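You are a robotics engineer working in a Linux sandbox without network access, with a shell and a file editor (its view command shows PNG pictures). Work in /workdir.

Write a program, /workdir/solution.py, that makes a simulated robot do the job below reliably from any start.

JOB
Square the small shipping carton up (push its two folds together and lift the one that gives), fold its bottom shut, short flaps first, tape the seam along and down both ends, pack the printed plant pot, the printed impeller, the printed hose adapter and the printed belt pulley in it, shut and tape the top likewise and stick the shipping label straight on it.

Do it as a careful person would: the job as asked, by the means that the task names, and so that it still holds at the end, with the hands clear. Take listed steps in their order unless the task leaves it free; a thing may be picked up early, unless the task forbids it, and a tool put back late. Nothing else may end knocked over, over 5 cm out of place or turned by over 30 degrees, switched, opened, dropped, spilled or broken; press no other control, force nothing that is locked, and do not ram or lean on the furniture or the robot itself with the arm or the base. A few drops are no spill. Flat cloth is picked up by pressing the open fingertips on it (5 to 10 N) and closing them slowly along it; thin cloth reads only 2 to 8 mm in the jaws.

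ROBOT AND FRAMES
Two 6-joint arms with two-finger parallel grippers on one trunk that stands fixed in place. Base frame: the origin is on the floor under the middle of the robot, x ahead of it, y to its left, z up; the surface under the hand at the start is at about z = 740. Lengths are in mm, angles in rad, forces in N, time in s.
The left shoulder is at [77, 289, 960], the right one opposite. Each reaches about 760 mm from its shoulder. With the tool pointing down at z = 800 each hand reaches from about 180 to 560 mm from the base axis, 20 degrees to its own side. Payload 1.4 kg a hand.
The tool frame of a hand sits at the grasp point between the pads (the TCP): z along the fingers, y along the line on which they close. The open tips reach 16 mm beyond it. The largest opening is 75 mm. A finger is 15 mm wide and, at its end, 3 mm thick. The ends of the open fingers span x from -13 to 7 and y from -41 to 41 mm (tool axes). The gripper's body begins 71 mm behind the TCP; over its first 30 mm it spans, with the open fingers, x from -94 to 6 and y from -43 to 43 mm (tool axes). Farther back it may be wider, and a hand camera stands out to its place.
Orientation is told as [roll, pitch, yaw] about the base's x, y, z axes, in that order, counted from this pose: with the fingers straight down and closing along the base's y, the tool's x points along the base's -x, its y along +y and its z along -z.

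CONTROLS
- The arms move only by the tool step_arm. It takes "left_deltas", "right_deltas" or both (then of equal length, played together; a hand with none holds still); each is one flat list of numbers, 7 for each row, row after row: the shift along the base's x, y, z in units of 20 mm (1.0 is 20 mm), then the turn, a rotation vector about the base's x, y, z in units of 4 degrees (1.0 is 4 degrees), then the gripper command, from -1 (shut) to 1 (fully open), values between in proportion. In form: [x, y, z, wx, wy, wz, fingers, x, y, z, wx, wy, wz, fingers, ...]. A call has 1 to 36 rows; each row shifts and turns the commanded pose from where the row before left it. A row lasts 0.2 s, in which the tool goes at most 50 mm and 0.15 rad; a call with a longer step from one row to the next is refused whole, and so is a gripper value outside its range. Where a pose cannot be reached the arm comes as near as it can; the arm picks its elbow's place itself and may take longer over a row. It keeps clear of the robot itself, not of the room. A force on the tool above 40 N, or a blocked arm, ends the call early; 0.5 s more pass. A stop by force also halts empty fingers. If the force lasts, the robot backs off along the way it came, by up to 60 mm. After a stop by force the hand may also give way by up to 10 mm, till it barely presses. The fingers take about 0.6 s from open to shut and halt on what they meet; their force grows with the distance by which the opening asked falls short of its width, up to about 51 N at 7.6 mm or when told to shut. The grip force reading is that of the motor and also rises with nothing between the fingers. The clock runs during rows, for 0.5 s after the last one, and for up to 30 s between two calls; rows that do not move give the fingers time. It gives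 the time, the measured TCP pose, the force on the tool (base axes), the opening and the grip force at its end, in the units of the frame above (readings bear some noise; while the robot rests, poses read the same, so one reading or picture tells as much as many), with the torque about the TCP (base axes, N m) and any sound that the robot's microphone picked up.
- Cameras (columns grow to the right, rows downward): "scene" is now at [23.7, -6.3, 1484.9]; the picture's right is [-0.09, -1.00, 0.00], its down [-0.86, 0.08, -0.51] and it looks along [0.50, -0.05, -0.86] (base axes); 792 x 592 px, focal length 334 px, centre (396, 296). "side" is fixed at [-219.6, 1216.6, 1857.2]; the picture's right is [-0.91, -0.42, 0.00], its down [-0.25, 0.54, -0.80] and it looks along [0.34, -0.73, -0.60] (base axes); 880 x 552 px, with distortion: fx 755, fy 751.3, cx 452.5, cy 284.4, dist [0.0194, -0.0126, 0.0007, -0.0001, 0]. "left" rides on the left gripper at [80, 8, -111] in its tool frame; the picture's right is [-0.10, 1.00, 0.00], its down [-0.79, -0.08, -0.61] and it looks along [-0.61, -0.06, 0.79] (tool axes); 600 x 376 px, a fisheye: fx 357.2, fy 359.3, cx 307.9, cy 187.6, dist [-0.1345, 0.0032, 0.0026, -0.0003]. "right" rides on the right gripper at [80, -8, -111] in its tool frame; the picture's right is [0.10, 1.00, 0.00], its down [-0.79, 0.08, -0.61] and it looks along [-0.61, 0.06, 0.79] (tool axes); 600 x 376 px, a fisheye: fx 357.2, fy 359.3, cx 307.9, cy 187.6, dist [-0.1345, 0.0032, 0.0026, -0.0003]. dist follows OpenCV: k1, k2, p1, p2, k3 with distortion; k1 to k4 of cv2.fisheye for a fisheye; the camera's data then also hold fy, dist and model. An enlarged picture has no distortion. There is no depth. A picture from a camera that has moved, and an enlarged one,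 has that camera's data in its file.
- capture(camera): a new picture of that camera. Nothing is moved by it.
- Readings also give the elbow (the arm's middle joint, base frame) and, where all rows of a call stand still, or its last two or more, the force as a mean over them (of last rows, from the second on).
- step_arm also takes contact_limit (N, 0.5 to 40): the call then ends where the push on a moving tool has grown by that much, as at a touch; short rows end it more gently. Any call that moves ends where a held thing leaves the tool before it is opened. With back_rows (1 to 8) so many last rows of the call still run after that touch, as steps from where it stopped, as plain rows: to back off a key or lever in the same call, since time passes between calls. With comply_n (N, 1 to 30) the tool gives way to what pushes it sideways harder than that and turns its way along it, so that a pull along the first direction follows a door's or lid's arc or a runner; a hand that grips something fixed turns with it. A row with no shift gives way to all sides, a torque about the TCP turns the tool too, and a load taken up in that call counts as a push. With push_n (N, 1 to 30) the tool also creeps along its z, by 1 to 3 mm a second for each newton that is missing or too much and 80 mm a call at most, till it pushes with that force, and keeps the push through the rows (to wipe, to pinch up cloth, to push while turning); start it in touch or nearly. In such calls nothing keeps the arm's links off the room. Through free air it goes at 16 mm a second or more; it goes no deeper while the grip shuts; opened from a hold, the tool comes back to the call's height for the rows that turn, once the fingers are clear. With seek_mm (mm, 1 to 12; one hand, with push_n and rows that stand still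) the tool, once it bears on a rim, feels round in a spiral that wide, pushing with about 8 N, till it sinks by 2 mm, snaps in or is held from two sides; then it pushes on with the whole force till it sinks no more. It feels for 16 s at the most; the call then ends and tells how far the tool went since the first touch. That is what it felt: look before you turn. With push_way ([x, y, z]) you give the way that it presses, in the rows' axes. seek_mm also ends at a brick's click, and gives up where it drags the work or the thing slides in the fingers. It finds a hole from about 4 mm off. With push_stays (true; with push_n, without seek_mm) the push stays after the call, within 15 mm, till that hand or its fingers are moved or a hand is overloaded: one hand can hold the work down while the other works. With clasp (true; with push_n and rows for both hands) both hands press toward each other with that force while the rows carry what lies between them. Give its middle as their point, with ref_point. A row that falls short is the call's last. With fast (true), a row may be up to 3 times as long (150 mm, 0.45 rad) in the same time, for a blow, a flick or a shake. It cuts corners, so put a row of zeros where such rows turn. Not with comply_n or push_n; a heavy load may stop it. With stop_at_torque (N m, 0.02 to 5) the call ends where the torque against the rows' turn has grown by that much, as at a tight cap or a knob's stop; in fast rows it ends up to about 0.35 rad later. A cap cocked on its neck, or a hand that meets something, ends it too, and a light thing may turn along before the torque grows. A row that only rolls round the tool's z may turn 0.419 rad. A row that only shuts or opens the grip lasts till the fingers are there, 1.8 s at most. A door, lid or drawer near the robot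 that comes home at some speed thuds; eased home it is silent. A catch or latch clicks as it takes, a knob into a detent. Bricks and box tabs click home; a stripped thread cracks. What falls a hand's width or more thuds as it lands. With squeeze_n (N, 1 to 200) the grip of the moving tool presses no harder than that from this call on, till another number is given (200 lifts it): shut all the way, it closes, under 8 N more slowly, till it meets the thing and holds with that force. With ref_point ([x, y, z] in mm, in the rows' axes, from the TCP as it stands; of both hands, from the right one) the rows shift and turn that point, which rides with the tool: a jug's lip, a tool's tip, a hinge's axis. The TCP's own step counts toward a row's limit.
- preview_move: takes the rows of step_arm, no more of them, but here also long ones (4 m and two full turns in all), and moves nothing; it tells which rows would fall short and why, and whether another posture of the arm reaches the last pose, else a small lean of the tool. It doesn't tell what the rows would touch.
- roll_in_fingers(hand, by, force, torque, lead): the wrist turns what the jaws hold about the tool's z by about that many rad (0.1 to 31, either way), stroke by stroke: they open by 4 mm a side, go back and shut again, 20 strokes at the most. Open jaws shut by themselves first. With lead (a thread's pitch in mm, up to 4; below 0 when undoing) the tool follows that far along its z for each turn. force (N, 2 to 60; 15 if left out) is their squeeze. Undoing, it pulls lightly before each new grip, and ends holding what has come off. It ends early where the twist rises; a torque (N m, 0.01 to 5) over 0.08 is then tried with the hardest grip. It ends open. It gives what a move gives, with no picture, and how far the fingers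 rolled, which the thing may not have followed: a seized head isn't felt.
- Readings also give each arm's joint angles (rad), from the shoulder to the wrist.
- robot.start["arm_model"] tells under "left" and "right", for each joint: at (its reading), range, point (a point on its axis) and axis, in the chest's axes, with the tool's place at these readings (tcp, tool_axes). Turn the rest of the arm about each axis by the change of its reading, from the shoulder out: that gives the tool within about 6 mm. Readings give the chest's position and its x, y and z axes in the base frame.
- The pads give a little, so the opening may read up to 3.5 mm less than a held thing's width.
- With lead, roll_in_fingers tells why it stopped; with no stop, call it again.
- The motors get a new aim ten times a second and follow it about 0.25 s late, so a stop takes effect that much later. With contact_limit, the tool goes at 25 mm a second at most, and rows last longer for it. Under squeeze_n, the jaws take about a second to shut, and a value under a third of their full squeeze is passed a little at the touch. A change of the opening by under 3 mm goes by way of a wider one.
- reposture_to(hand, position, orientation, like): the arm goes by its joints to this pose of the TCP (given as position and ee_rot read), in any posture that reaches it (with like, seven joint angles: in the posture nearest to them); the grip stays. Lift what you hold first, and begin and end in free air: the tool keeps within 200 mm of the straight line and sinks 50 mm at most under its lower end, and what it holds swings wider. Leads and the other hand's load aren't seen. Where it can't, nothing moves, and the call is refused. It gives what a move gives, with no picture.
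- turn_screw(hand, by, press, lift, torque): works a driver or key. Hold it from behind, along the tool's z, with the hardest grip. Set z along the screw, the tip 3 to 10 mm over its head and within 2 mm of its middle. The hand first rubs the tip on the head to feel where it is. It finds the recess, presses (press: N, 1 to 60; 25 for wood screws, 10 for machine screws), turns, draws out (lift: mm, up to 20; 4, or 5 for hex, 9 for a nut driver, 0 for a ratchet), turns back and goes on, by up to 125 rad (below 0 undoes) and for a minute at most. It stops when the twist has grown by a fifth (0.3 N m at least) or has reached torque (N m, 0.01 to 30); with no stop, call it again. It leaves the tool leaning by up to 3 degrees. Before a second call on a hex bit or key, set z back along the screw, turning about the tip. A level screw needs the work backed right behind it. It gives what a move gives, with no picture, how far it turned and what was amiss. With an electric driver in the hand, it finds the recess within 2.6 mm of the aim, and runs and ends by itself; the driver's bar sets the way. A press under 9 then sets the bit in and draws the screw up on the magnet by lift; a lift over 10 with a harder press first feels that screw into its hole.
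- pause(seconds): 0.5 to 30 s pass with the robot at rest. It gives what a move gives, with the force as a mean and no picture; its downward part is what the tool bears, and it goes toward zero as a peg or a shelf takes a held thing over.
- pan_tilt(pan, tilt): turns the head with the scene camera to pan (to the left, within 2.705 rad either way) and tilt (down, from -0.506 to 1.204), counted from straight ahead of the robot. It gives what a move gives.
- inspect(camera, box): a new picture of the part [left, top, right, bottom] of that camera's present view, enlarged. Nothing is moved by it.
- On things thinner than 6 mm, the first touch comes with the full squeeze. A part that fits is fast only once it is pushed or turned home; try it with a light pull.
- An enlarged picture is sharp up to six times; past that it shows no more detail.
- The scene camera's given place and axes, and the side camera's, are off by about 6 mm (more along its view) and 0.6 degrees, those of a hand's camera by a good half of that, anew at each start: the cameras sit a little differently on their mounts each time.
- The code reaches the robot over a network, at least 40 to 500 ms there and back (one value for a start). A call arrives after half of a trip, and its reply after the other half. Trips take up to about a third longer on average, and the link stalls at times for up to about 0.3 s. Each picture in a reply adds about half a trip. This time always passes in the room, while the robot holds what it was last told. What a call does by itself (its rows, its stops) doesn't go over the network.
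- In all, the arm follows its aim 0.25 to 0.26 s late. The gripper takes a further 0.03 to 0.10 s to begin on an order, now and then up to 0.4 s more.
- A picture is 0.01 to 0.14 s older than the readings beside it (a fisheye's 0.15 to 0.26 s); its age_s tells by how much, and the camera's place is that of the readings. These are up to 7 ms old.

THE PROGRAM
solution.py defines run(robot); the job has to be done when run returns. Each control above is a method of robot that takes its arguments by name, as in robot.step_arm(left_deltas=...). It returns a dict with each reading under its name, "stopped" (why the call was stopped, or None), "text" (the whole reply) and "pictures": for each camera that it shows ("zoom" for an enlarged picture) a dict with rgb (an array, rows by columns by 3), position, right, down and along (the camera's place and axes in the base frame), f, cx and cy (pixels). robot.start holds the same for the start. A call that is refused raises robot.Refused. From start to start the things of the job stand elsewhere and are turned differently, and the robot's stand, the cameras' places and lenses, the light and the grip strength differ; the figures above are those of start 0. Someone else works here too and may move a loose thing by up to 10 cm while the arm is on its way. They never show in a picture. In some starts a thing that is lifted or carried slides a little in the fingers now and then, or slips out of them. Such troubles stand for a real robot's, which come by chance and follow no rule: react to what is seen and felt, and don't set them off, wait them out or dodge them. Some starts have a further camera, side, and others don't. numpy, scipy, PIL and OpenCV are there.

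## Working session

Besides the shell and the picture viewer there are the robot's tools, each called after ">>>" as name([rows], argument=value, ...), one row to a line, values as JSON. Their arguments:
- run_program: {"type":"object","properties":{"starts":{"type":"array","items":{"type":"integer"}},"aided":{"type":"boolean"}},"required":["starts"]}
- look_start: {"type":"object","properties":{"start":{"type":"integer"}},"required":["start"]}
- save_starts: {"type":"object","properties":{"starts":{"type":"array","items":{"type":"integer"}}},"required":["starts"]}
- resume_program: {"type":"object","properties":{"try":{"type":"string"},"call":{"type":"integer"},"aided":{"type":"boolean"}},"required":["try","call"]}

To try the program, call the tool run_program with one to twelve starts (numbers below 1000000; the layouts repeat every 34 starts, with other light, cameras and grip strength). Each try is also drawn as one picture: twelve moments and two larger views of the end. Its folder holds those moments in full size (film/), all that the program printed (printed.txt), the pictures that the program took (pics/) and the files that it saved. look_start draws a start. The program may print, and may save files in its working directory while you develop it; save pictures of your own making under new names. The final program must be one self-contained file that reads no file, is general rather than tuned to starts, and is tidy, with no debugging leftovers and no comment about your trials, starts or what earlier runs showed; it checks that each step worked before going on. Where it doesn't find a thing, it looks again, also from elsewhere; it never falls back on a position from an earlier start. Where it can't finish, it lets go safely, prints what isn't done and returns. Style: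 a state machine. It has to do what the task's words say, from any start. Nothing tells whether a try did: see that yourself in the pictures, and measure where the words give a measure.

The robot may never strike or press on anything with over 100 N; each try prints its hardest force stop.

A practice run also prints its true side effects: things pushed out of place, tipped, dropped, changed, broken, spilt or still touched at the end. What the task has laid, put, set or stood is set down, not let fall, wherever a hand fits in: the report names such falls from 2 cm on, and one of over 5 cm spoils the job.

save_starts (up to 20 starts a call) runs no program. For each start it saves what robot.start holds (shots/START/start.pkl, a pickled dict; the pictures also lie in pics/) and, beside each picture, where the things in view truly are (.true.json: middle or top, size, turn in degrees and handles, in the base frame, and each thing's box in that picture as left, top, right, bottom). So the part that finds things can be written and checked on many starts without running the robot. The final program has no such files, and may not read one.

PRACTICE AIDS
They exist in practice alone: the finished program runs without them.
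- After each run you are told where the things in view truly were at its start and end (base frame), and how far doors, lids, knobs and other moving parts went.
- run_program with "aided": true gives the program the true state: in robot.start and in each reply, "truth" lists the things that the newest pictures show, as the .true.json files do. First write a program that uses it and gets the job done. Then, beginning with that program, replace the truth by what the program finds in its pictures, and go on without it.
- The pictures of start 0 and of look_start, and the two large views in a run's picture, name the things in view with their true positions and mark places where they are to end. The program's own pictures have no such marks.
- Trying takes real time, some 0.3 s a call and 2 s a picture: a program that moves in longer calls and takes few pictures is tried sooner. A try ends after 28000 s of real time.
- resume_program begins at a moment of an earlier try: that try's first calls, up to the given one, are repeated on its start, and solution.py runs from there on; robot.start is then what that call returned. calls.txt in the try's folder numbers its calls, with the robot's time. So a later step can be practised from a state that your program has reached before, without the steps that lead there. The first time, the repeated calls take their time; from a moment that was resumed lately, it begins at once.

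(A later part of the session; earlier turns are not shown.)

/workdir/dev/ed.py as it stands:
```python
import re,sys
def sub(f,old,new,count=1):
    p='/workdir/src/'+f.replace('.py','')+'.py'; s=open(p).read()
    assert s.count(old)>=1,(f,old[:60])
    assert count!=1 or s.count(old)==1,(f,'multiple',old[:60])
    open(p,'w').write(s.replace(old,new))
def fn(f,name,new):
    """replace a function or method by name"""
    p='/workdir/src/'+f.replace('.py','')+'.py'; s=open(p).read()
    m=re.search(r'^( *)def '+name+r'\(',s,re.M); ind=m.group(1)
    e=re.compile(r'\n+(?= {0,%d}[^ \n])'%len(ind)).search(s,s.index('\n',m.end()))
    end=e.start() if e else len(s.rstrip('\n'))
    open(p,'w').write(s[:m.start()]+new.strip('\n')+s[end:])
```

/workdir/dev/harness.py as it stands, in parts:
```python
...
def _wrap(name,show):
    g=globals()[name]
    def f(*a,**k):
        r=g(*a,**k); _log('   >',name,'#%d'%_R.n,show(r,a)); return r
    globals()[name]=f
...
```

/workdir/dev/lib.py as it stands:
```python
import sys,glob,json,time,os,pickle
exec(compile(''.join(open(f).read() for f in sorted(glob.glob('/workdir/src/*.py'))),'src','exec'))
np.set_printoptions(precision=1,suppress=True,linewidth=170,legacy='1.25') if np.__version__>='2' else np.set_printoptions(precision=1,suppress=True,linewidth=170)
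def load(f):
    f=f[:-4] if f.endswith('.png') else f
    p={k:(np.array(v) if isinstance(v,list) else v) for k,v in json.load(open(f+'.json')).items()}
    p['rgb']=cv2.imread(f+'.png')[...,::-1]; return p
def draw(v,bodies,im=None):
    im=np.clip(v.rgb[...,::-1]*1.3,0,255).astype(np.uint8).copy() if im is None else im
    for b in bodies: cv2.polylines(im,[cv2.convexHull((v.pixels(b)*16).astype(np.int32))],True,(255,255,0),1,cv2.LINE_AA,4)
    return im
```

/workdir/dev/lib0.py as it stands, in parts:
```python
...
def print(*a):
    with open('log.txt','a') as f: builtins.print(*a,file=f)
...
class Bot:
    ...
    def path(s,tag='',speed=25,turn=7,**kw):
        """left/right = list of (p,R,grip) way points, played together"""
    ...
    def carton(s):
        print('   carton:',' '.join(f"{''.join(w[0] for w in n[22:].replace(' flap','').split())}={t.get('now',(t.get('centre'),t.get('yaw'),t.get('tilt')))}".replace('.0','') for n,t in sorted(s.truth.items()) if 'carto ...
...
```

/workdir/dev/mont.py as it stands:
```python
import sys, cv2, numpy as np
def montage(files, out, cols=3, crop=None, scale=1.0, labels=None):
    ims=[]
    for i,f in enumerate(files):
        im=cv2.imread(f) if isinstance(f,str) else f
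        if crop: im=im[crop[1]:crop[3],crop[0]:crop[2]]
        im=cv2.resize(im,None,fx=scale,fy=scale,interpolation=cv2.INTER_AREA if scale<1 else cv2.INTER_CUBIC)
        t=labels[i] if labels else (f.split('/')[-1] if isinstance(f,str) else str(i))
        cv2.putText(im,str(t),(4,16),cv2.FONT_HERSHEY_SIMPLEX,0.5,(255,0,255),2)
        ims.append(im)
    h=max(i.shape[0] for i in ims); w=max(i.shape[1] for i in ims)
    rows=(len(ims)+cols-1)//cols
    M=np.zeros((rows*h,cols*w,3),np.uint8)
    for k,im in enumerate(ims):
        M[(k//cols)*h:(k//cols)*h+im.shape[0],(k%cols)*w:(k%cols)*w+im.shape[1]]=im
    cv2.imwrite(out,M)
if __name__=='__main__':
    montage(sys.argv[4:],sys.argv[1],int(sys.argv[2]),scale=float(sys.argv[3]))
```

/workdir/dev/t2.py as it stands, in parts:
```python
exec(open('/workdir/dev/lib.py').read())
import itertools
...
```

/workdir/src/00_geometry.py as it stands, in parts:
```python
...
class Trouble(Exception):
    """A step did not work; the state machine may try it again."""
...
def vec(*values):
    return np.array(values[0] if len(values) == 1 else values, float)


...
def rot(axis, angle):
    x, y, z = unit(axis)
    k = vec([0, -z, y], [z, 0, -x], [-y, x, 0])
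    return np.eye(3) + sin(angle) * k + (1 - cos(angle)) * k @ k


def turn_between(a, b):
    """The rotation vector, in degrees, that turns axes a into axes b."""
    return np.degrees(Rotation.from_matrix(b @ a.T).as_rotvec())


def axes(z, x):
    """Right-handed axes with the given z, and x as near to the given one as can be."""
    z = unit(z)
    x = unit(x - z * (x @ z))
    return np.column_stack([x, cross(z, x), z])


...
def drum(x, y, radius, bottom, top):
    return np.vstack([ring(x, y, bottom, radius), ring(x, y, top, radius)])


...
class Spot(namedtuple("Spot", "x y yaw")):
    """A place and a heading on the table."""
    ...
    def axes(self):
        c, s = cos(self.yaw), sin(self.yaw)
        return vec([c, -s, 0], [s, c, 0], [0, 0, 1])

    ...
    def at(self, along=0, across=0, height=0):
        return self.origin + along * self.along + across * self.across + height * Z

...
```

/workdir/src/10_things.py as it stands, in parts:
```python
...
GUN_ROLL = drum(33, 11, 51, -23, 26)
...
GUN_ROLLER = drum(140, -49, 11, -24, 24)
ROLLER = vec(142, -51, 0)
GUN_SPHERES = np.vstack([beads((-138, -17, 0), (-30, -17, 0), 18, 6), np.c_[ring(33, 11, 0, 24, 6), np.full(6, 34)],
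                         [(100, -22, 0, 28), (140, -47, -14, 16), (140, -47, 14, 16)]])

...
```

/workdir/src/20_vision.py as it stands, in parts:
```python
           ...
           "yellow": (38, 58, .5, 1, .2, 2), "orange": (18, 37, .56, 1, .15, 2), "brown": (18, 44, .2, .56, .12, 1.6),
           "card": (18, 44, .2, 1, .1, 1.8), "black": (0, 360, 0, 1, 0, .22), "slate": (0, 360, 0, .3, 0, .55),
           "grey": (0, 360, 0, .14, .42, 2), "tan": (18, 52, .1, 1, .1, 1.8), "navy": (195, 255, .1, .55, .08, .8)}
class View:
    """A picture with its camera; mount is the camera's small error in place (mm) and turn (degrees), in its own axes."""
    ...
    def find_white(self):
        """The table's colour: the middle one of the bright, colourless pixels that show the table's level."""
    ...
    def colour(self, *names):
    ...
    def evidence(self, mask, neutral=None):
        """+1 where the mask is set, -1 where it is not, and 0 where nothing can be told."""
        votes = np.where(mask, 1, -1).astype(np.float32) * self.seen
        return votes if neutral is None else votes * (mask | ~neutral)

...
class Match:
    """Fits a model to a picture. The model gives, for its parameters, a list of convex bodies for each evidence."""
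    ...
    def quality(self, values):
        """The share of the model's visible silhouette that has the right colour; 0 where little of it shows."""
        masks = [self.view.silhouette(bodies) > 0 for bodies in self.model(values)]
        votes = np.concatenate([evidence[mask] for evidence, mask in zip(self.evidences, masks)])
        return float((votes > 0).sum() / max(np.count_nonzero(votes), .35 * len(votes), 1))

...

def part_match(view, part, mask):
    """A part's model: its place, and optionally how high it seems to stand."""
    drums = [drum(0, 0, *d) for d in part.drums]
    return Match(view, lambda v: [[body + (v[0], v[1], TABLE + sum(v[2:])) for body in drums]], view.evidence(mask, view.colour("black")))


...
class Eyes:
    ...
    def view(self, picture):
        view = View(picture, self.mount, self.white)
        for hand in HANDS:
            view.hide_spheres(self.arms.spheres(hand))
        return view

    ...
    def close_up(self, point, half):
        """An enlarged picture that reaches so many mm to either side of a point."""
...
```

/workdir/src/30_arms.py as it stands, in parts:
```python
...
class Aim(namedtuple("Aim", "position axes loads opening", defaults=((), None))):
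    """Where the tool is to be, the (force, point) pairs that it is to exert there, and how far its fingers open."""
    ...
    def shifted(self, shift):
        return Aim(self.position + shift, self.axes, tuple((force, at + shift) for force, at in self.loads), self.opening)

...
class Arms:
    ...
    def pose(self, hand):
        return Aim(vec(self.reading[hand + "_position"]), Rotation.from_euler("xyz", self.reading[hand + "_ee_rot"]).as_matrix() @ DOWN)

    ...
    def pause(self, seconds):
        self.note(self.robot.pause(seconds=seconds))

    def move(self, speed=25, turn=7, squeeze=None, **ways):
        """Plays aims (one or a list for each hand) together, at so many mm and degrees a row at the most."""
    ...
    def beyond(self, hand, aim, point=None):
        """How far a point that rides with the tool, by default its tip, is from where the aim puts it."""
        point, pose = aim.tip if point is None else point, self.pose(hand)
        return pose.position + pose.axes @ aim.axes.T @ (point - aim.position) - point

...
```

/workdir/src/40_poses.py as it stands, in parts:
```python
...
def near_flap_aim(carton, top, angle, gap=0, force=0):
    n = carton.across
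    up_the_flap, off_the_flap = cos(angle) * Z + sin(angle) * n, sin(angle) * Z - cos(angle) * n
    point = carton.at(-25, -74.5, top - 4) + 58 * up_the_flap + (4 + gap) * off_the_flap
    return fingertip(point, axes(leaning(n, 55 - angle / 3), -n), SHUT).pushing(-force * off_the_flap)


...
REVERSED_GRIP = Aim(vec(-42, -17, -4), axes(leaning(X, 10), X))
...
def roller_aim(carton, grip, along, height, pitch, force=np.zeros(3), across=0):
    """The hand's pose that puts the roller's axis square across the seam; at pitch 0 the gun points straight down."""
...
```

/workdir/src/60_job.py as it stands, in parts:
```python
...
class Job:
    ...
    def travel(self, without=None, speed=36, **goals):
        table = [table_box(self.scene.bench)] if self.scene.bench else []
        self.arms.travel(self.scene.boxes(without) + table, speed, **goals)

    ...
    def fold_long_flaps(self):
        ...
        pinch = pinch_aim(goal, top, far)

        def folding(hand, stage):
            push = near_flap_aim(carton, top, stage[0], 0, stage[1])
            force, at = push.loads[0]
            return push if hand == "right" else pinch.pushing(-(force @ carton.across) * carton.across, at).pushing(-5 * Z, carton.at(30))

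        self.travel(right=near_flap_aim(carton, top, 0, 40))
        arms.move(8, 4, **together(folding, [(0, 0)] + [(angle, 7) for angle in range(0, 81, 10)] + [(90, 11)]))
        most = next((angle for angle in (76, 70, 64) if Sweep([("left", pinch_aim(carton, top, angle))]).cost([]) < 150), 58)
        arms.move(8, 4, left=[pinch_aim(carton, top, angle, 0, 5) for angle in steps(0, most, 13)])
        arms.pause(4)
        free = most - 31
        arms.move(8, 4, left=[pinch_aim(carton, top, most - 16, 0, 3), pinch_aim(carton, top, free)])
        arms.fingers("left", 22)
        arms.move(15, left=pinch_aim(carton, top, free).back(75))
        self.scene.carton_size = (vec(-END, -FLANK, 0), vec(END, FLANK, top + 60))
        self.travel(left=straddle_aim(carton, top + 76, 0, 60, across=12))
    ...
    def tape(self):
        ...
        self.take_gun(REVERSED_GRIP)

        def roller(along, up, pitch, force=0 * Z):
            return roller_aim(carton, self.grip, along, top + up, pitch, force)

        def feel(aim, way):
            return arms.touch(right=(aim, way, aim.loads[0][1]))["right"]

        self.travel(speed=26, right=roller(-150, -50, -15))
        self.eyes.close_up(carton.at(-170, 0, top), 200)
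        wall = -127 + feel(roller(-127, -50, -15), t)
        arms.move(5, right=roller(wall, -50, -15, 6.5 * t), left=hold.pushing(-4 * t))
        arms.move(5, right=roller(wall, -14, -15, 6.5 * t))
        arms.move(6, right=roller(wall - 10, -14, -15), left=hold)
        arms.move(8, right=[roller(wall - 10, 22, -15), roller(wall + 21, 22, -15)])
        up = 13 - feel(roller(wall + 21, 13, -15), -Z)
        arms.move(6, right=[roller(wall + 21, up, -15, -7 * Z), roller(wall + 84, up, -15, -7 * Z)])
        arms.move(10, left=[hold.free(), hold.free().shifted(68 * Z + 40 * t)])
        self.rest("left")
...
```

View /workdir/view/a.png

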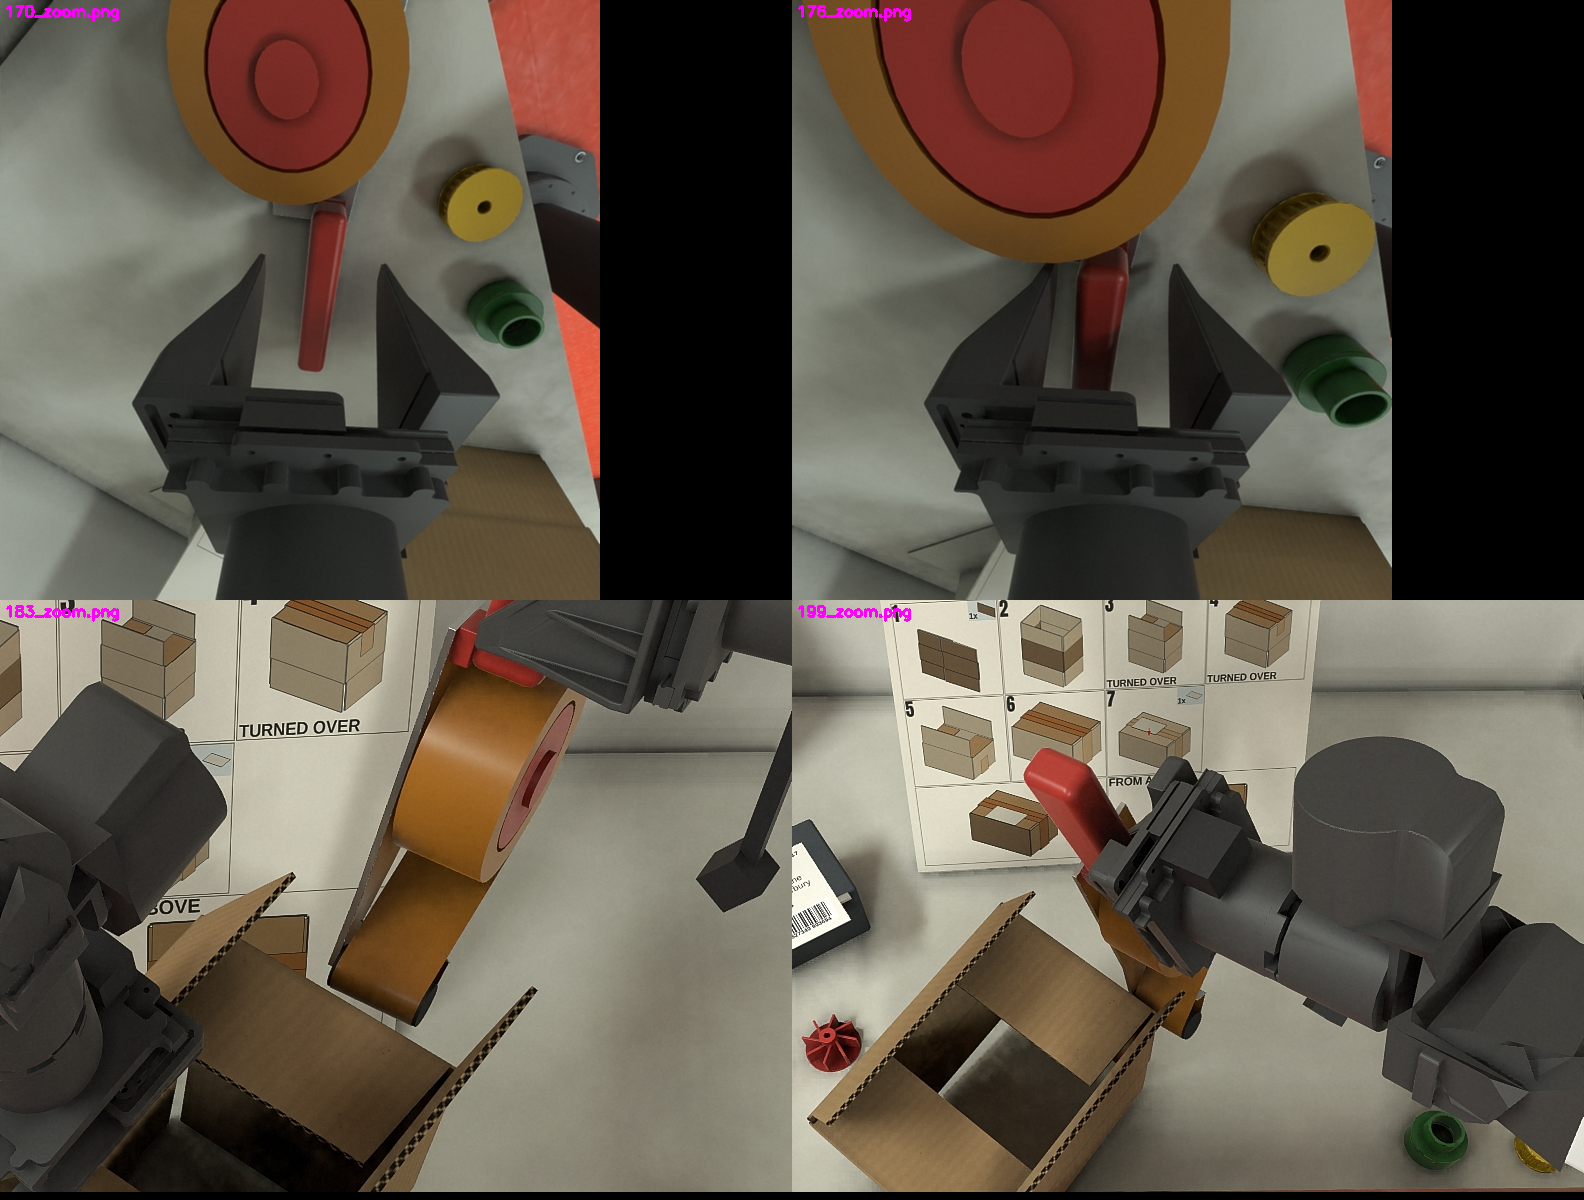

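```bash
cd /workdir; cat > /tmp/e.py <<'EOF'
import sys; sys.path.insert(0,'/workdir/dev')
from ed import *
sub('10_things','ROLLER = vec(142, -51, 0)\n','ROLLER = vec(142, -51, 0)\nGUN_TAPE = np.vstack([drum(142, -51, 12, -23, 24), drum(66, 20, 8, -23, 24)])\n')
sub('20_vision','def part_match(','''def refine_grip(view, tool, grip):
    """How the gun truly sits in a hand, from where its roll and its tape show, or None where they do not."""
    def held(v):
        return Aim(ROLLER + rot(Y, v[1]) @ (grip.position - ROLLER) + (0, v[2], v[0]), rot(Y, v[1]) @ grip.axes)

    def model(v):
        trial = held(v)
        return [[tool.position + (body - trial.position) @ trial.axes @ tool.axes.T for body in (GUN_ROLL, GUN_TAPE)]]

    view.seen[:] = 1
    match = Match(view, model, view.evidence(view.colour("orange", "red"), view.colour("black", "slate")))
    values = match.best([(z, 0, y) for z in (-20, 0, 20) for y in (-20, 0, 20)], (6, 3, 6))
    return held(values * (1, 1, 0)) if match.quality(values) > .85 else None


def part_match(''')
EOF
python3 /tmp/e.py; ls runs/051_start0/pics/183*; cat > /tmp/t.py <<'EOF'
exec(open('/workdir/dev/lib.py').read())
p=load('runs/051_start0/pics/183_zoom')
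v=View(p,vec(0.1,-2,-8.5,.2,0,.4)); v.white=View(load('runs/051_start0/pics/166_scene')).find_white()
c=Spot(434,-93,142)
tool=roller_aim(c,REVERSED_GRIP,-150,131,-15).shifted(vec(-2,2,9))
bodies=lambda g:[tool.position + (body - g.position) @ g.axes @ tool.axes.T for body in (GUN_ROLL, GUN_TAPE)]
_b=Match.best
def best(s,*a):
    r=_b(s,*a); print(r,s.quality(r)); global BB; BB=s.model(r)[0]; return r
Match.best=best
g=refine_grip(v,tool,REVERSED_GRIP); print(g)
m=np.dstack([v.colour('slate'),v.colour('orange'),v.colour('red')]).astype(np.uint8)*255
cv2.imwrite('view/a.png',np.hstack([draw(v,bodies(REVERSED_GRIP)),draw(v,BB,m)]))
EOF
python3 /tmp/t.py; grep -n "roller" dev/e7.py | head
```

```text
runs/051_start0/pics/183_zoom.json
runs/051_start0/pics/183_zoom.png
[ -6.9   7.3 -20.3] 0.8069304634225541
None
```

View /workdir/view/a.png

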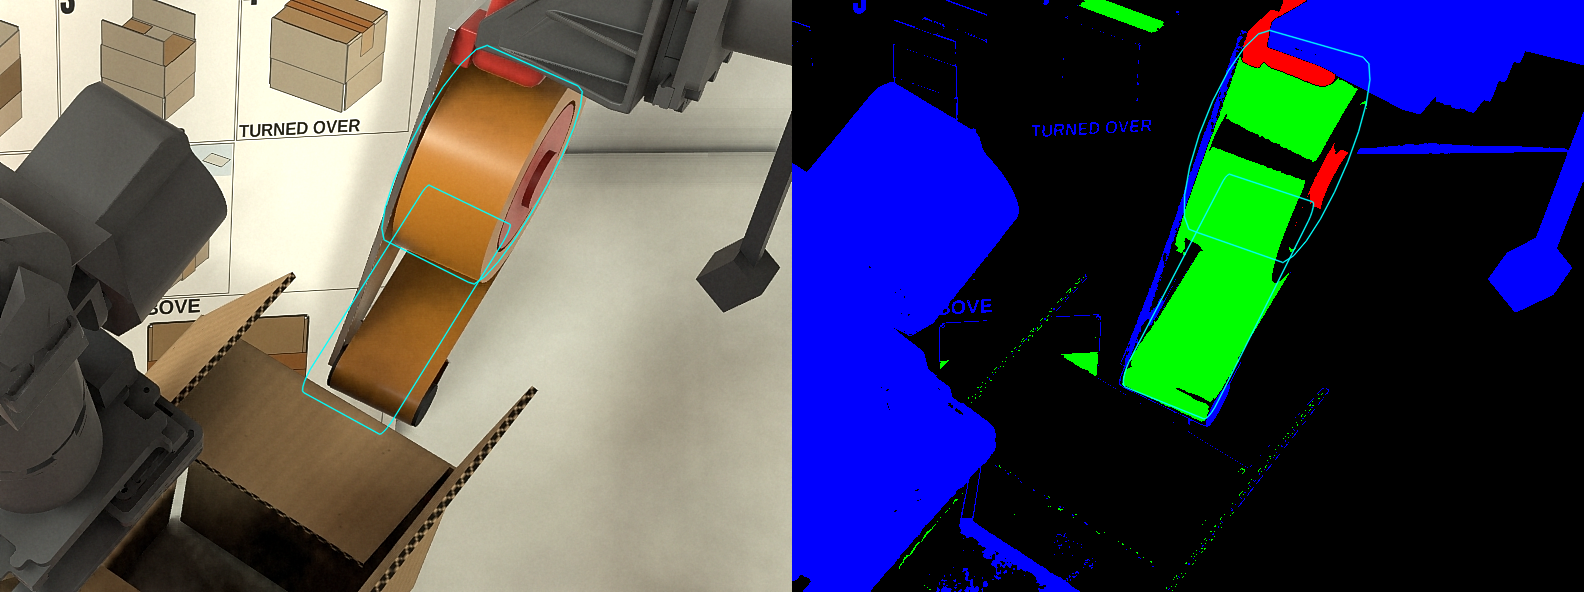

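```bash
cd /workdir; cat > /tmp/e.py <<'EOF'
import sys; sys.path.insert(0,'/workdir/dev')
from ed import *
fn('20_vision','refine_grip','''def refine_grip(view, tool, grip):
    """How the gun sits sideways in a hand, from where its roll and its tape show, or None where they do not."""
    def held(side, lean, ahead=0, pitch=0):
        turn = rot(Y, lean) @ rot(Z, pitch)
        return Aim(ROLLER + turn @ (grip.position - ROLLER) + (0, ahead, side), turn @ grip.axes)

    def model(v):
        trial = held(*v)
        return [[tool.position + (body - trial.position) @ trial.axes @ tool.axes.T for body in (GUN_ROLL, GUN_TAPE)]]

    view.seen[:] = 1
    match = Match(view, model, view.evidence(view.colour("orange", "red"), view.colour("black", "slate", "brown", "pink")))
    values = match.best([(side, 0, ahead, 0) for side in (-20, 0, 20) for ahead in (-20, 0, 20)], (6, 3, 6, 3))
    return held(values[0], .5 * values[1]) if match.quality(values) > .8 else None
''')
sub('20_vision','"card": (18, 44, .2, 1, .1, 1.8), ','"card": (18, 44, .2, 1, .1, 1.8), "pink": (345, 18, .15, .42, .12, 2),\n           ')
EOF
python3 /tmp/e.py; sed -i "s/v.colour('slate')/v.colour('slate','brown','pink')/" /tmp/t.py; python3 /tmp/t.py; sed -n 3,8p src/20_vision.py
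```

```text
[ -7.6   6.9 -18.3   0.6] 0.9775419684464657
Aim(position=array([-41.9, -17. ,  -0.6]), axes=array([[ 1. ,  0. ,  0.1],
       [ 0. , -1. ,  0. ],
       [ 0.1,  0. , -1. ]]), loads=(), opening=None)
# Colours after white balance: hue from, hue to, saturation from, to, brightness from, to (the table's is 1).
COLOURS = {"purple": (245, 295, .3, 1, .08, 2), "red": (345, 12, .42, 1, .12, 2), "green": (95, 160, .3, 1, .08, 2),
           "yellow": (38, 58, .5, 1, .2, 2), "orange": (18, 37, .56, 1, .15, 2), "brown": (18, 44, .2, .56, .12, 1.6),
           "card": (18, 44, .2, 1, .1, 1.8), "pink": (345, 18, .15, .42, .12, 2),
           "black": (0, 360, 0, 1, 0, .22), "slate": (0, 360, 0, .3, 0, .55),
           "grey": (0, 360, 0, .14, .42, 2), "tan": (18, 52, .1, 1, .1, 1.8), "navy": (195, 255, .1, .55, .08, .8)}
```

View /workdir/view/a.png

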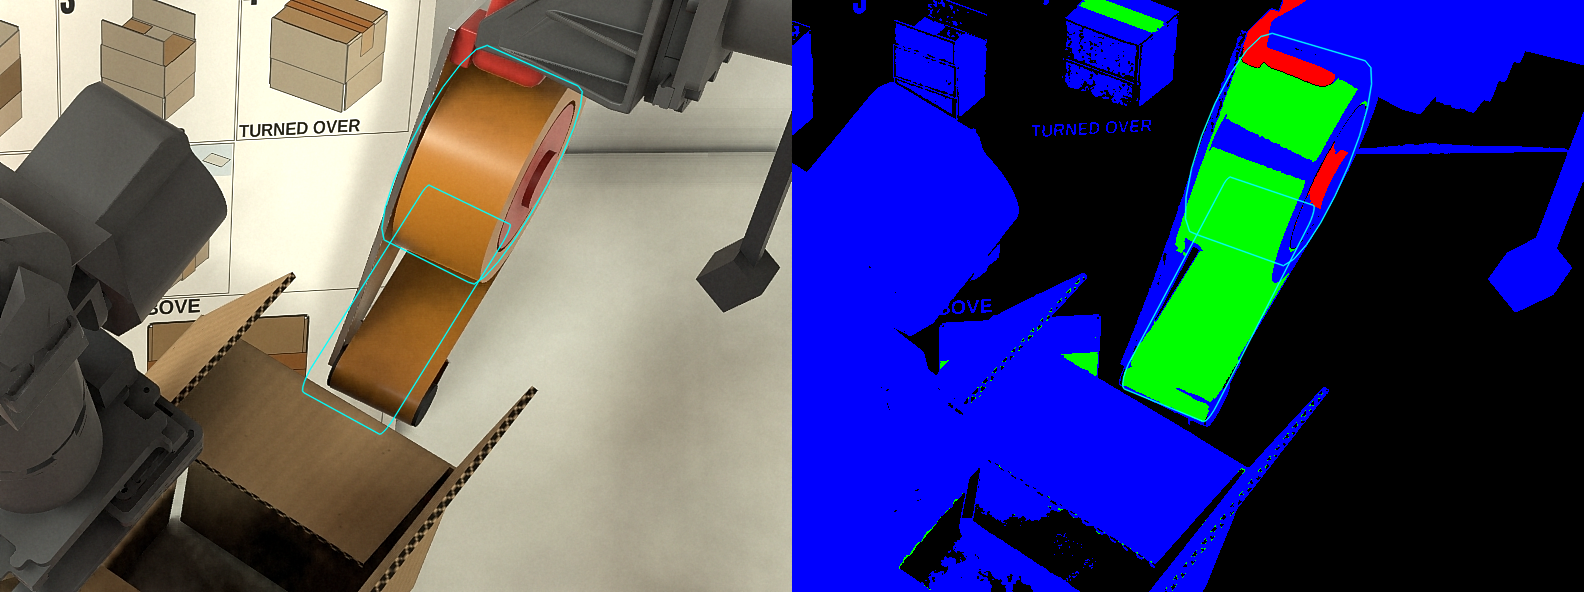

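```bash
cd /workdir; cat > /tmp/e.py <<'EOF'
import sys; sys.path.insert(0,'/workdir/dev')
from ed import *
fn('20_vision','refine_grip','''def refine_grip(view, tool, grip):
    """How the gun leans sideways in a hand, from where its roll and its tape show, or None where they do not."""
    def model(v):
        turn = tool.axes @ (rot(Y, v[0]) @ rot(Z, v[1]) @ grip.axes).T
        return [[tool.position + (body - grip.position + v[2] * Y) @ turn.T for body in (GUN_ROLL, GUN_TAPE)]]

    view.seen[:] = 1
    match = Match(view, model, view.evidence(view.colour("orange", "red"), view.colour("black", "slate", "brown", "pink")))
    values = match.best([(lean, pitch, 0) for lean in (-6, 0, 6) for pitch in (-6, 0, 6)], (3, 3, 6))
    return grip._replace(axes=rot(Y, values[0]) @ grip.axes) if match.quality(values) > .8 else None
''')
sub('60_job','''        self.travel(speed=26, right=roller(-150, -50, -15))
        self.eyes.close_up(carton.at(-170, 0, top), 200)
''','''        self.travel(speed=26, right=roller(-160, -50, -15))
        arms.pause(.5)
        self.grip = refine_grip(self.eyes.close_up(carton.at(-170, 0, top + 20), 220), arms.pose("right"), self.grip) or self.grip
        arms.move(8, right=roller(-150, -50, -15))
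''')
sub('60_job','''[(0, 0)] + [(angle, 7) for angle in range(0, 81, 10)] + [(90, 11)]))
''','''[(0, 0)] + [(angle, 1 + angle / 16) for angle in range(0, 81, 10)] + [(90, 10)]))
        if abs(arms.beyond("right", arms.aim["right"])[2]) > 18:
            raise Trouble("the near flap did not go down")
''')
sub('40_poses','+ 58 * up_the_flap + (4 + gap)','+ np.interp(angle, (30, 70), (52, 58)) * up_the_flap + (4 + gap)')
EOF
python3 /tmp/e.py; python3 /tmp/t.py; cat >> dev/harness.py <<'EOF'
_wrap('refine_grip',lambda r,a:'%s'%(r and turn_between(a[2].axes,r.axes)))
EOF
./mk done
```

```text
[  1.  -18.8 -27.9] 0.9788920454545454
Aim(position=array([-42., -17.,  -4.]), axes=array([[ 1. ,  0. ,  0.2],
       [ 0. , -1. ,  0. ],
       [ 0.2,  0. , -1. ]]), loads=(), opening=None)
01:09:17
```

>>> resume_program(try="runs/050_start0", call=109, aided=true)

```text
start 0: the program ran to its end; ended at 356 s after 63 calls; force stops 0; side effects: order box back is still touched; order gun is still touched; picture: runs/052_start0/film.png
truly, at the start (base frame, mm): small shipping carton middle [407.0, -21.0, 742.0], turned -72.0 degrees; printed plant pot middle [387.0, 366.0, 764.0], turned 66.0 degrees; small shipping carton inside top [364.0, -34.0, 818.0], turned -72.0 degrees; printed impeller middle [389.0, 205.0, 753.0], turned 149.0 degrees; printed hose adapter middle [301.0, -304.0, 759.0], turned -127.0 degrees; printed belt pulley middle [286.0, -426.0, 751.0], turned -105.0 degrees; shipping label middle [524.0, 278.0, 815.0], turned -57.0 degrees; small shipping carton back bottom flap middle [368.0, -191.0, 751.0], turned to 0.0 degrees (shut 90.0, open 0.0); small shipping carton front bottom flap middle [322.0, -48.0, 742.0], turned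 to 0.0 degrees (shut 90.0, open 0.0); small shipping carton left bottom flap middle [315.0, -13.0, 748.0], turned to 0.0 degrees (shut 90.0, open 0.0); small shipping carton back wall middle [453.0, -163.0, 751.0], turned to 178.0 degrees (shut 90.0, open 0.0); small shipping carton left wall middle [396.0, 13.0, 748.0], turned to 2.0 degrees (shut 90.0, open 0.0); small shipping carton left top flap middle [477.0, 39.0, 748.0], turned to 0.0 degrees (shut 90.0, open 0.0); small shipping carton back top flap middle [537.0, -136.0, 751.0], turned to 0.0 degrees (shut 90.0, open 0.0); small shipping carton front top flap middle [491.0, 7.0, 742.0], turned to 0.0 degrees (shut 90.0, open 0.0); label feeder middle [546.0, 292.0, 777.0], turned -57.0 degrees
truly, at the end (base frame, mm): small shipping carton middle [323.0, -66.0, 866.0], turned -49.0 degrees; printed plant pot middle [387.0, 366.0, 764.0], turned 66.0 degrees; small shipping carton inside top [381.0, -16.0, 911.0], turned -49.0 degrees; printed impeller middle [397.0, 237.0, 753.0], turned 123.0 degrees; printed hose adapter middle [292.0, -328.0, 759.0], turned -133.0 degrees; printed belt pulley middle [286.0, -426.0, 751.0], turned -105.0 degrees; shipping label middle [524.0, 278.0, 815.0], turned -57.0 degrees; small shipping carton back wall middle [443.0, 30.0, 866.0], turned to 92.6 degrees (shut 90.0, open 0.0); small shipping carton back bottom flap middle [427.0, 16.0, 949.0], turned to 32.9 degrees (shut 90.0, open 0.0); red tape gun middle [274.0, 100.0, 1048.0], turned -43.0 degrees; small shipping carton right bottom flap middle [432.0, -73.0, 913.0], turned to 90.4 degrees (shut 90.0, open 0.0); small shipping carton back top flap middle [443.0, 30.0, 778.0], turned to -0.6 degrees (shut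 90.0, open 0.0); small shipping carton right wall middle [456.0, -103.0, 866.0], turned to 87.4 degrees (shut 90.0, open 0.0); small shipping carton left bottom flap middle [333.0, 37.0, 907.0], turned to 99.5 degrees (shut 90.0, open 0.0); small shipping carton front bottom flap middle [343.0, -48.0, 944.0], turned to 45.1 degrees (shut 90.0, open 0.0); small shipping carton left wall middle [310.0, 66.0, 866.0], turned to 87.4 degrees (shut 90.0, open 0.0)
truly, parts that move: small shipping carton back bottom flap turns from 90 (shut) to 0 (open) degrees: 0 at the start, -2.2 to 73.1 on the way, 32.9 at the end; small shipping carton front bottom flap turns from 90 (shut) to 0 (open) degrees: 0 at the start, -1.5 to 90.7 on the way, 45.1 at the end; small shipping carton left bottom flap turns from 90 (shut) to 0 (open) degrees: 0 at the start, 0 to 100.2 on the way, 99.5 at the end; small shipping carton back wall turns from 90 (shut) to 0 (open) degrees: 178 at the start, 87.8 to 178 on the way, 92.6 at the end; small shipping carton left wall turns from 90 (shut) to 0 (open) degrees: 2 at the start, 2 to 92.2 on the way, 87.4 at the end; small shipping carton left top flap turns from 90 (shut) to 0 (open) degrees: 0 at the start, 0 to 0.4 on the way, 0.3 at the end; small shipping carton back top flap turns from 90 (shut) to 0 (open) degrees: 0 at the start, -0.6 to 3.5 on the way, -0.6 at the end; small shipping carton front top flap turns from 90 (shut) to 0 (open) degrees: 0 at the start, 0 to 7.4 on the way, 1.1 at the end
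```

```bash
cd /workdir; ./lg 052
```

```text
=== /workdir/runs/052_start0
resumed /workdir/runs/051_start0/snap_109_fold_long_flaps.pkl 0.0 fold_long_flaps
== fold_long_flaps call 109
   > fit_carton #110 395,0,84 [ 0.5 -2.1] q0.98 | C 320,6,866 y-96.0 t90 in 396,-3,911 bb=-1 fb=-1 lb=100 lw=92 rb=90 rw=92
#111 224s fold_long_:347 tra |l 477,122,992 e-2,2,0 F-1,1,0 w50.2
#112 225s fold_long_:348 fol |l 481,58,964 e1,0,4 F6,1,1 w50.2
#113 227s fold_long_:349 fin |l 480,58,962 e1,0,3 F0,1,0 w2.5
#114 231s fold_long_:351 fol |l 455,20,965 e2,0,6 F3,-2,4 w2.5
   > fit_carton #115 450,-76,137 [-0.7 -1.9] q0.97 | C 393,-128,866 y-44.0 t90 in 447,-73,911 bb=-1 bt=0 bw=92 fb=-1 lb=100 lt=0 lw=87 rb=90 rw=87
#116 234s fold_long_:362 tra |r 388,-180,971 e1,-1,2 F1,-1,2 w0.0
#117 240s fold_long_:363 fol |l 458,24,963 e5,3,4 F0,0,5 w2.8 |r 462,-104,913 e5,1,-8 F0,0,5 w0.0
#118 246s fold_long_:367 fol |l 424,-6,936 e-1,0,8 F-2,4,10 w2.8
#120 253s fold_long_:370 fol |l 433,0,951 e0,-1,4 F-1,0,-1 w2.5
#121 254s fold_long_:371 fin |l 431,2,948 e-1,0,1 F-1,0,0 w21.8
#122 256s fold_long_:372 fol |l 369,28,971 e1,-1,-1 F2,-2,0 w21.5
#123 260s fold_long_:374 tra |l 406,-18,999 e-2,1,2 F-4,4,-2 w59.5
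#124 261s fold_long_:375 fol |l 407,-19,965 e0,0,-2 F4,-4,3 w59.5
#125 266s fold_long_:376 fol |l 404,-6,930 e5,21,7 F-1,3,14 w45.5
#126 268s fold_long_:379 fol |l 405,-1,924 e6,26,1 F-1,2,20 w45.5 |r 460,-106,927 e3,-1,2 F-2,-1,0 w0.0
#127 269s fold_long_:380 fol |r 431,-132,978 e1,2,-3 F0,1,-2 w0.0
#128 272s fold_long_:382 tra |r 393,-297,1219 e0,3,-1 F0,3,-2 w0.0
== tape call 128
   > fit_carton #129 456,-72,137 [] q0.98 | C 399,-128,866 y-43.0 t90 in 451,-72,911 bb=70 bt=3 bw=91 fb=63 ft=3 lb=99 lt=0 lw=88 rb=90
   > find_gun #130 369,-504,-127 | None
   > find_gun #131 370,-504,-128 | None
#132 276s reach_roun:121 tra |r 380,-460,818 e0,2,2 F5,0,1 w60.0
   > refine_gun #134 362,-501,-129 from 370,-504,-128 | 371,-505,769 y-127.0 t0
#135 279s reach_roun:132 rea |r 377,-462,766 e1,1,2 F0,1,0 w60.0
#136 281s reach_roun:133 tou |r 377,-463,745 e1,0,1 F-1,1,2 w60.0
#137 282s reach_roun:133 tou |r 377,-463,743 e2,0,7 F-1,1,4 w60.0
#138 283s reach_roun:133 tou |r 377,-462,743 e2,0,10 F-1,1,5 w60.0
#139 284s reach_roun:134 rea |r 372,-461,751 e-4,2,-5 F2,0,-2 w60.0
   > refine_gun #141 366,-502,-131 from 365,-504,-128 | 371,-505,769 y-127.0 t0
#142 286s reach_roun:140 rea |r 380,-462,755 e1,-1,1 F-4,1,2 w60.0
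#143 287s reach_roun:141 set |r 379,-461,755 e2,-1,2 F0,0,1 w60.0
#144 288s take_gun:325 fin |r 379,-461,755 e1,-1,2 F-1,1,1 w22.0
#145 291s take_gun:328 tak |r 372,-462,830 e-7,-1,1 F2,1,-7 w22.0
#146 297s tape:402 tra |r 643,-218,1053 e-1,4,16 F0,0,-3 w21.8
   > refine_grip #148 [0.  0.1 0. ]
#149 299s tape:405 tap |r 637,-214,1042 e1,1,5 F11,-2,-3 w21.8
#150 301s tape:406 tou |r 612,-191,1046 e-1,1,9 F2,-1,-3 w21.8
#151 302s tape:406 tou |r 607,-188,1047 e2,-3,10 F5,-1,-3 w21.8
#152 303s tape:406 tou |r 606,-187,1048 e4,-4,10 F4,-2,-4 w21.8
#153 306s tape:407 tap |l 408,-3,925 e9,25,2 F-4,5,21 w45.2 |r 607,-185,1048 e-3,5,11 F1,-2,-4 w21.8
#154 308s tape:408 tap |r 608,-187,1075 e-1,3,2 F15,-4,-2 w21.8
#155 311s tape:409 tap |l 406,0,923 e7,28,0 F-1,0,22 w45.2 |r 613,-192,1084 e-4,5,11 F-12,2,-8 w21.8
#156 313s tape:410 tap |r 596,-177,1121 e2,-2,12 F6,-2,-3 w21.8
#157 315s tape:411 tou |r 598,-178,1110 e3,-3,20 F3,-2,-3 w21.8
#158 316s tape:411 tou |r 598,-178,1111 e4,-3,15 F9,-3,-2 w21.8
#159 320s tape:412 tap |r 576,-167,1091 e28,-34,-16 F4,-5,-4 w21.8
#160 324s tape:413 tap |l 372,2,984 e2,2,-7 F-4,5,-4 w43.2
#161 327s tape:414 tra |l 392,298,1219 e-2,-2,-1 F0,-2,-4 w43.2
#163 336s tape:415 tap |r 378,12,1068 e-10,-7,-56 F2,-1,-4 w21.8
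   > view #164 C 318,-88,866 y-48.0 t90 in 374,-36,911 bb=33 bw=92 fb=44 lb=99 lt=0 lw=87 rb=91 rw=87
#166 346s tape:417 tap |r 270,135,1044 e2,3,12 F0,0,-2 w21.8
#167 349s tape:418 tra |l 453,32,950 e-1,3,-1 F3,0,1 w0.0
#168 352s tape:419 tou |l 463,5,921 e3,1,7 F0,0,2 w0.0
#169 353s tape:419 tou |l 461,6,916 e2,1,4 F1,1,1 w0.0
#170 353s tape:419 tou |l 461,6,908 e2,1,2 F2,2,0 w0.0
#171 354s tape:419 tou |l 461,6,899 e2,2,1 F0,1,2 w0.0
#172 356s tape:419 tou |l 461,5,893 e2,1,3 F0,0,2 w0.0
== EXC ne 1803, in run
<run_path>.Trouble: nothing was felt where it should be
```

```bash
cd /workdir; grep -rn "heard" dev/*.py | head -5; grep -n "'!\|\"!" dev/*.py | head; ls runs/052_start0/film runs/052_start0/pics | grep png | tr '\n' ' '; python3 dev/mont.py view/a.png 2 1 $(ls runs/052_start0/pics/*zoom.png | tail -2); sed -n 108,175p dev/e7.py
```

```text
dev/harness.py:16:                if l.startswith('heard'): _log('      ',l[:100])
00_215s.png 01_227s.png 02_241s.png 03_253s.png 04_268s.png 05_273s.png 06_287s.png 07_303s.png 08_320s.png 09_337s.png 10_355s.png 11_356s.png 143_zoom.png 149_zoom.png 166_zoom.png 167_scene.png 168_zoom.png 171_zoom.png 178_zoom.png 186_zoom.png 204_zoom.png     b.cap('scene'); g=b.truth.get('red tape gun',dict(centre=[555,-353],yaw=-5)); print(g)
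    O=A(*g['centre'][:2],769); Rg=rot(Z,g['yaw'])
    def grasp(al,flip,gx): return A(gx,-17,-4),frame(A(math.sin(math.radians(al)),0,-math.cos(math.radians(al))),y=(0,-1 if flip else 1,0))
    def at(O,Rg,G,g=None): return O+Rg@G[0],Rg@G[1],g
    G=grasp(0,0,-80)
    b.swing('over',right=at(O+110*Z,Rg,G,.5))
    b.go('down',right=at(O,Rg,G),speed=15)
    b.go('grip',right=(None,None,-1))
    b.go('lift',right=at(O+75*Z,Rg,G),speed=10); b.zoom('scene',O,260,'z'); print(b.truth.get('red tape gun'))
    O=A(500,-380,769); Rg=rot(Z,-85)
    b.go('turn',right=at(O+75*Z,Rg,G))
    b.go('set',right=at(O,Rg,G),speed=6)
    b.go('open',right=(None,None,.5))
    b.go('up',right=at(O+110*Z,Rg,G))
    b.swing('away',right=(A(230,-430,1000),DOWN,1))
    b.zoom('scene',O,260,'z'); g=b.truth.get('red tape gun',dict(centre=O,yaw=-85)); print(g); g=g if abs(g['yaw']+85)<30 else dict(centre=O,yaw=-85); O=A(*g['centre'][:2],769); Rg=rot(Z,g['yaw'])
    G=grasp(10,1,-42)
    b.swing('over',right=at(O+110*Z,Rg,G,.5))
    b.go('down',right=at(O,Rg,G),speed=15)
    b.go('grip',right=(None,None,-1))
    b.go('lift',right=at(O+150*Z,Rg,G),speed=12); b.zoom('scene',O,260,'z'); print(b.truth.get('red tape gun'))
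    c=A(454,-69,0)
    def gun(s,h,lam,F=(0,0,0),d=0):
        l=math.radians(lam); gx=-math.cos(l)*Z-math.sin(l)*t; gy=-math.cos(l)*t+math.sin(l)*Z
        Rg=np.column_stack([gx,gy,np.cross(gx,gy)]); P=c+s*t+(H+h)*Z+d*n; O=P-Rg@A(142,-51,0); p,R,_=at(O,Rg,G)
        return loads('right',p,R,(5.5*Z,O+Rg@A(25,-5,-3)),(A(F),P))
    b.swing('raise',right=gun(-180,0,-15)); b.zoom('scene',c+950*Z-100*t,260,'z'); print(b.truth.get('red tape gun'),c,t); b.cap('side')
```

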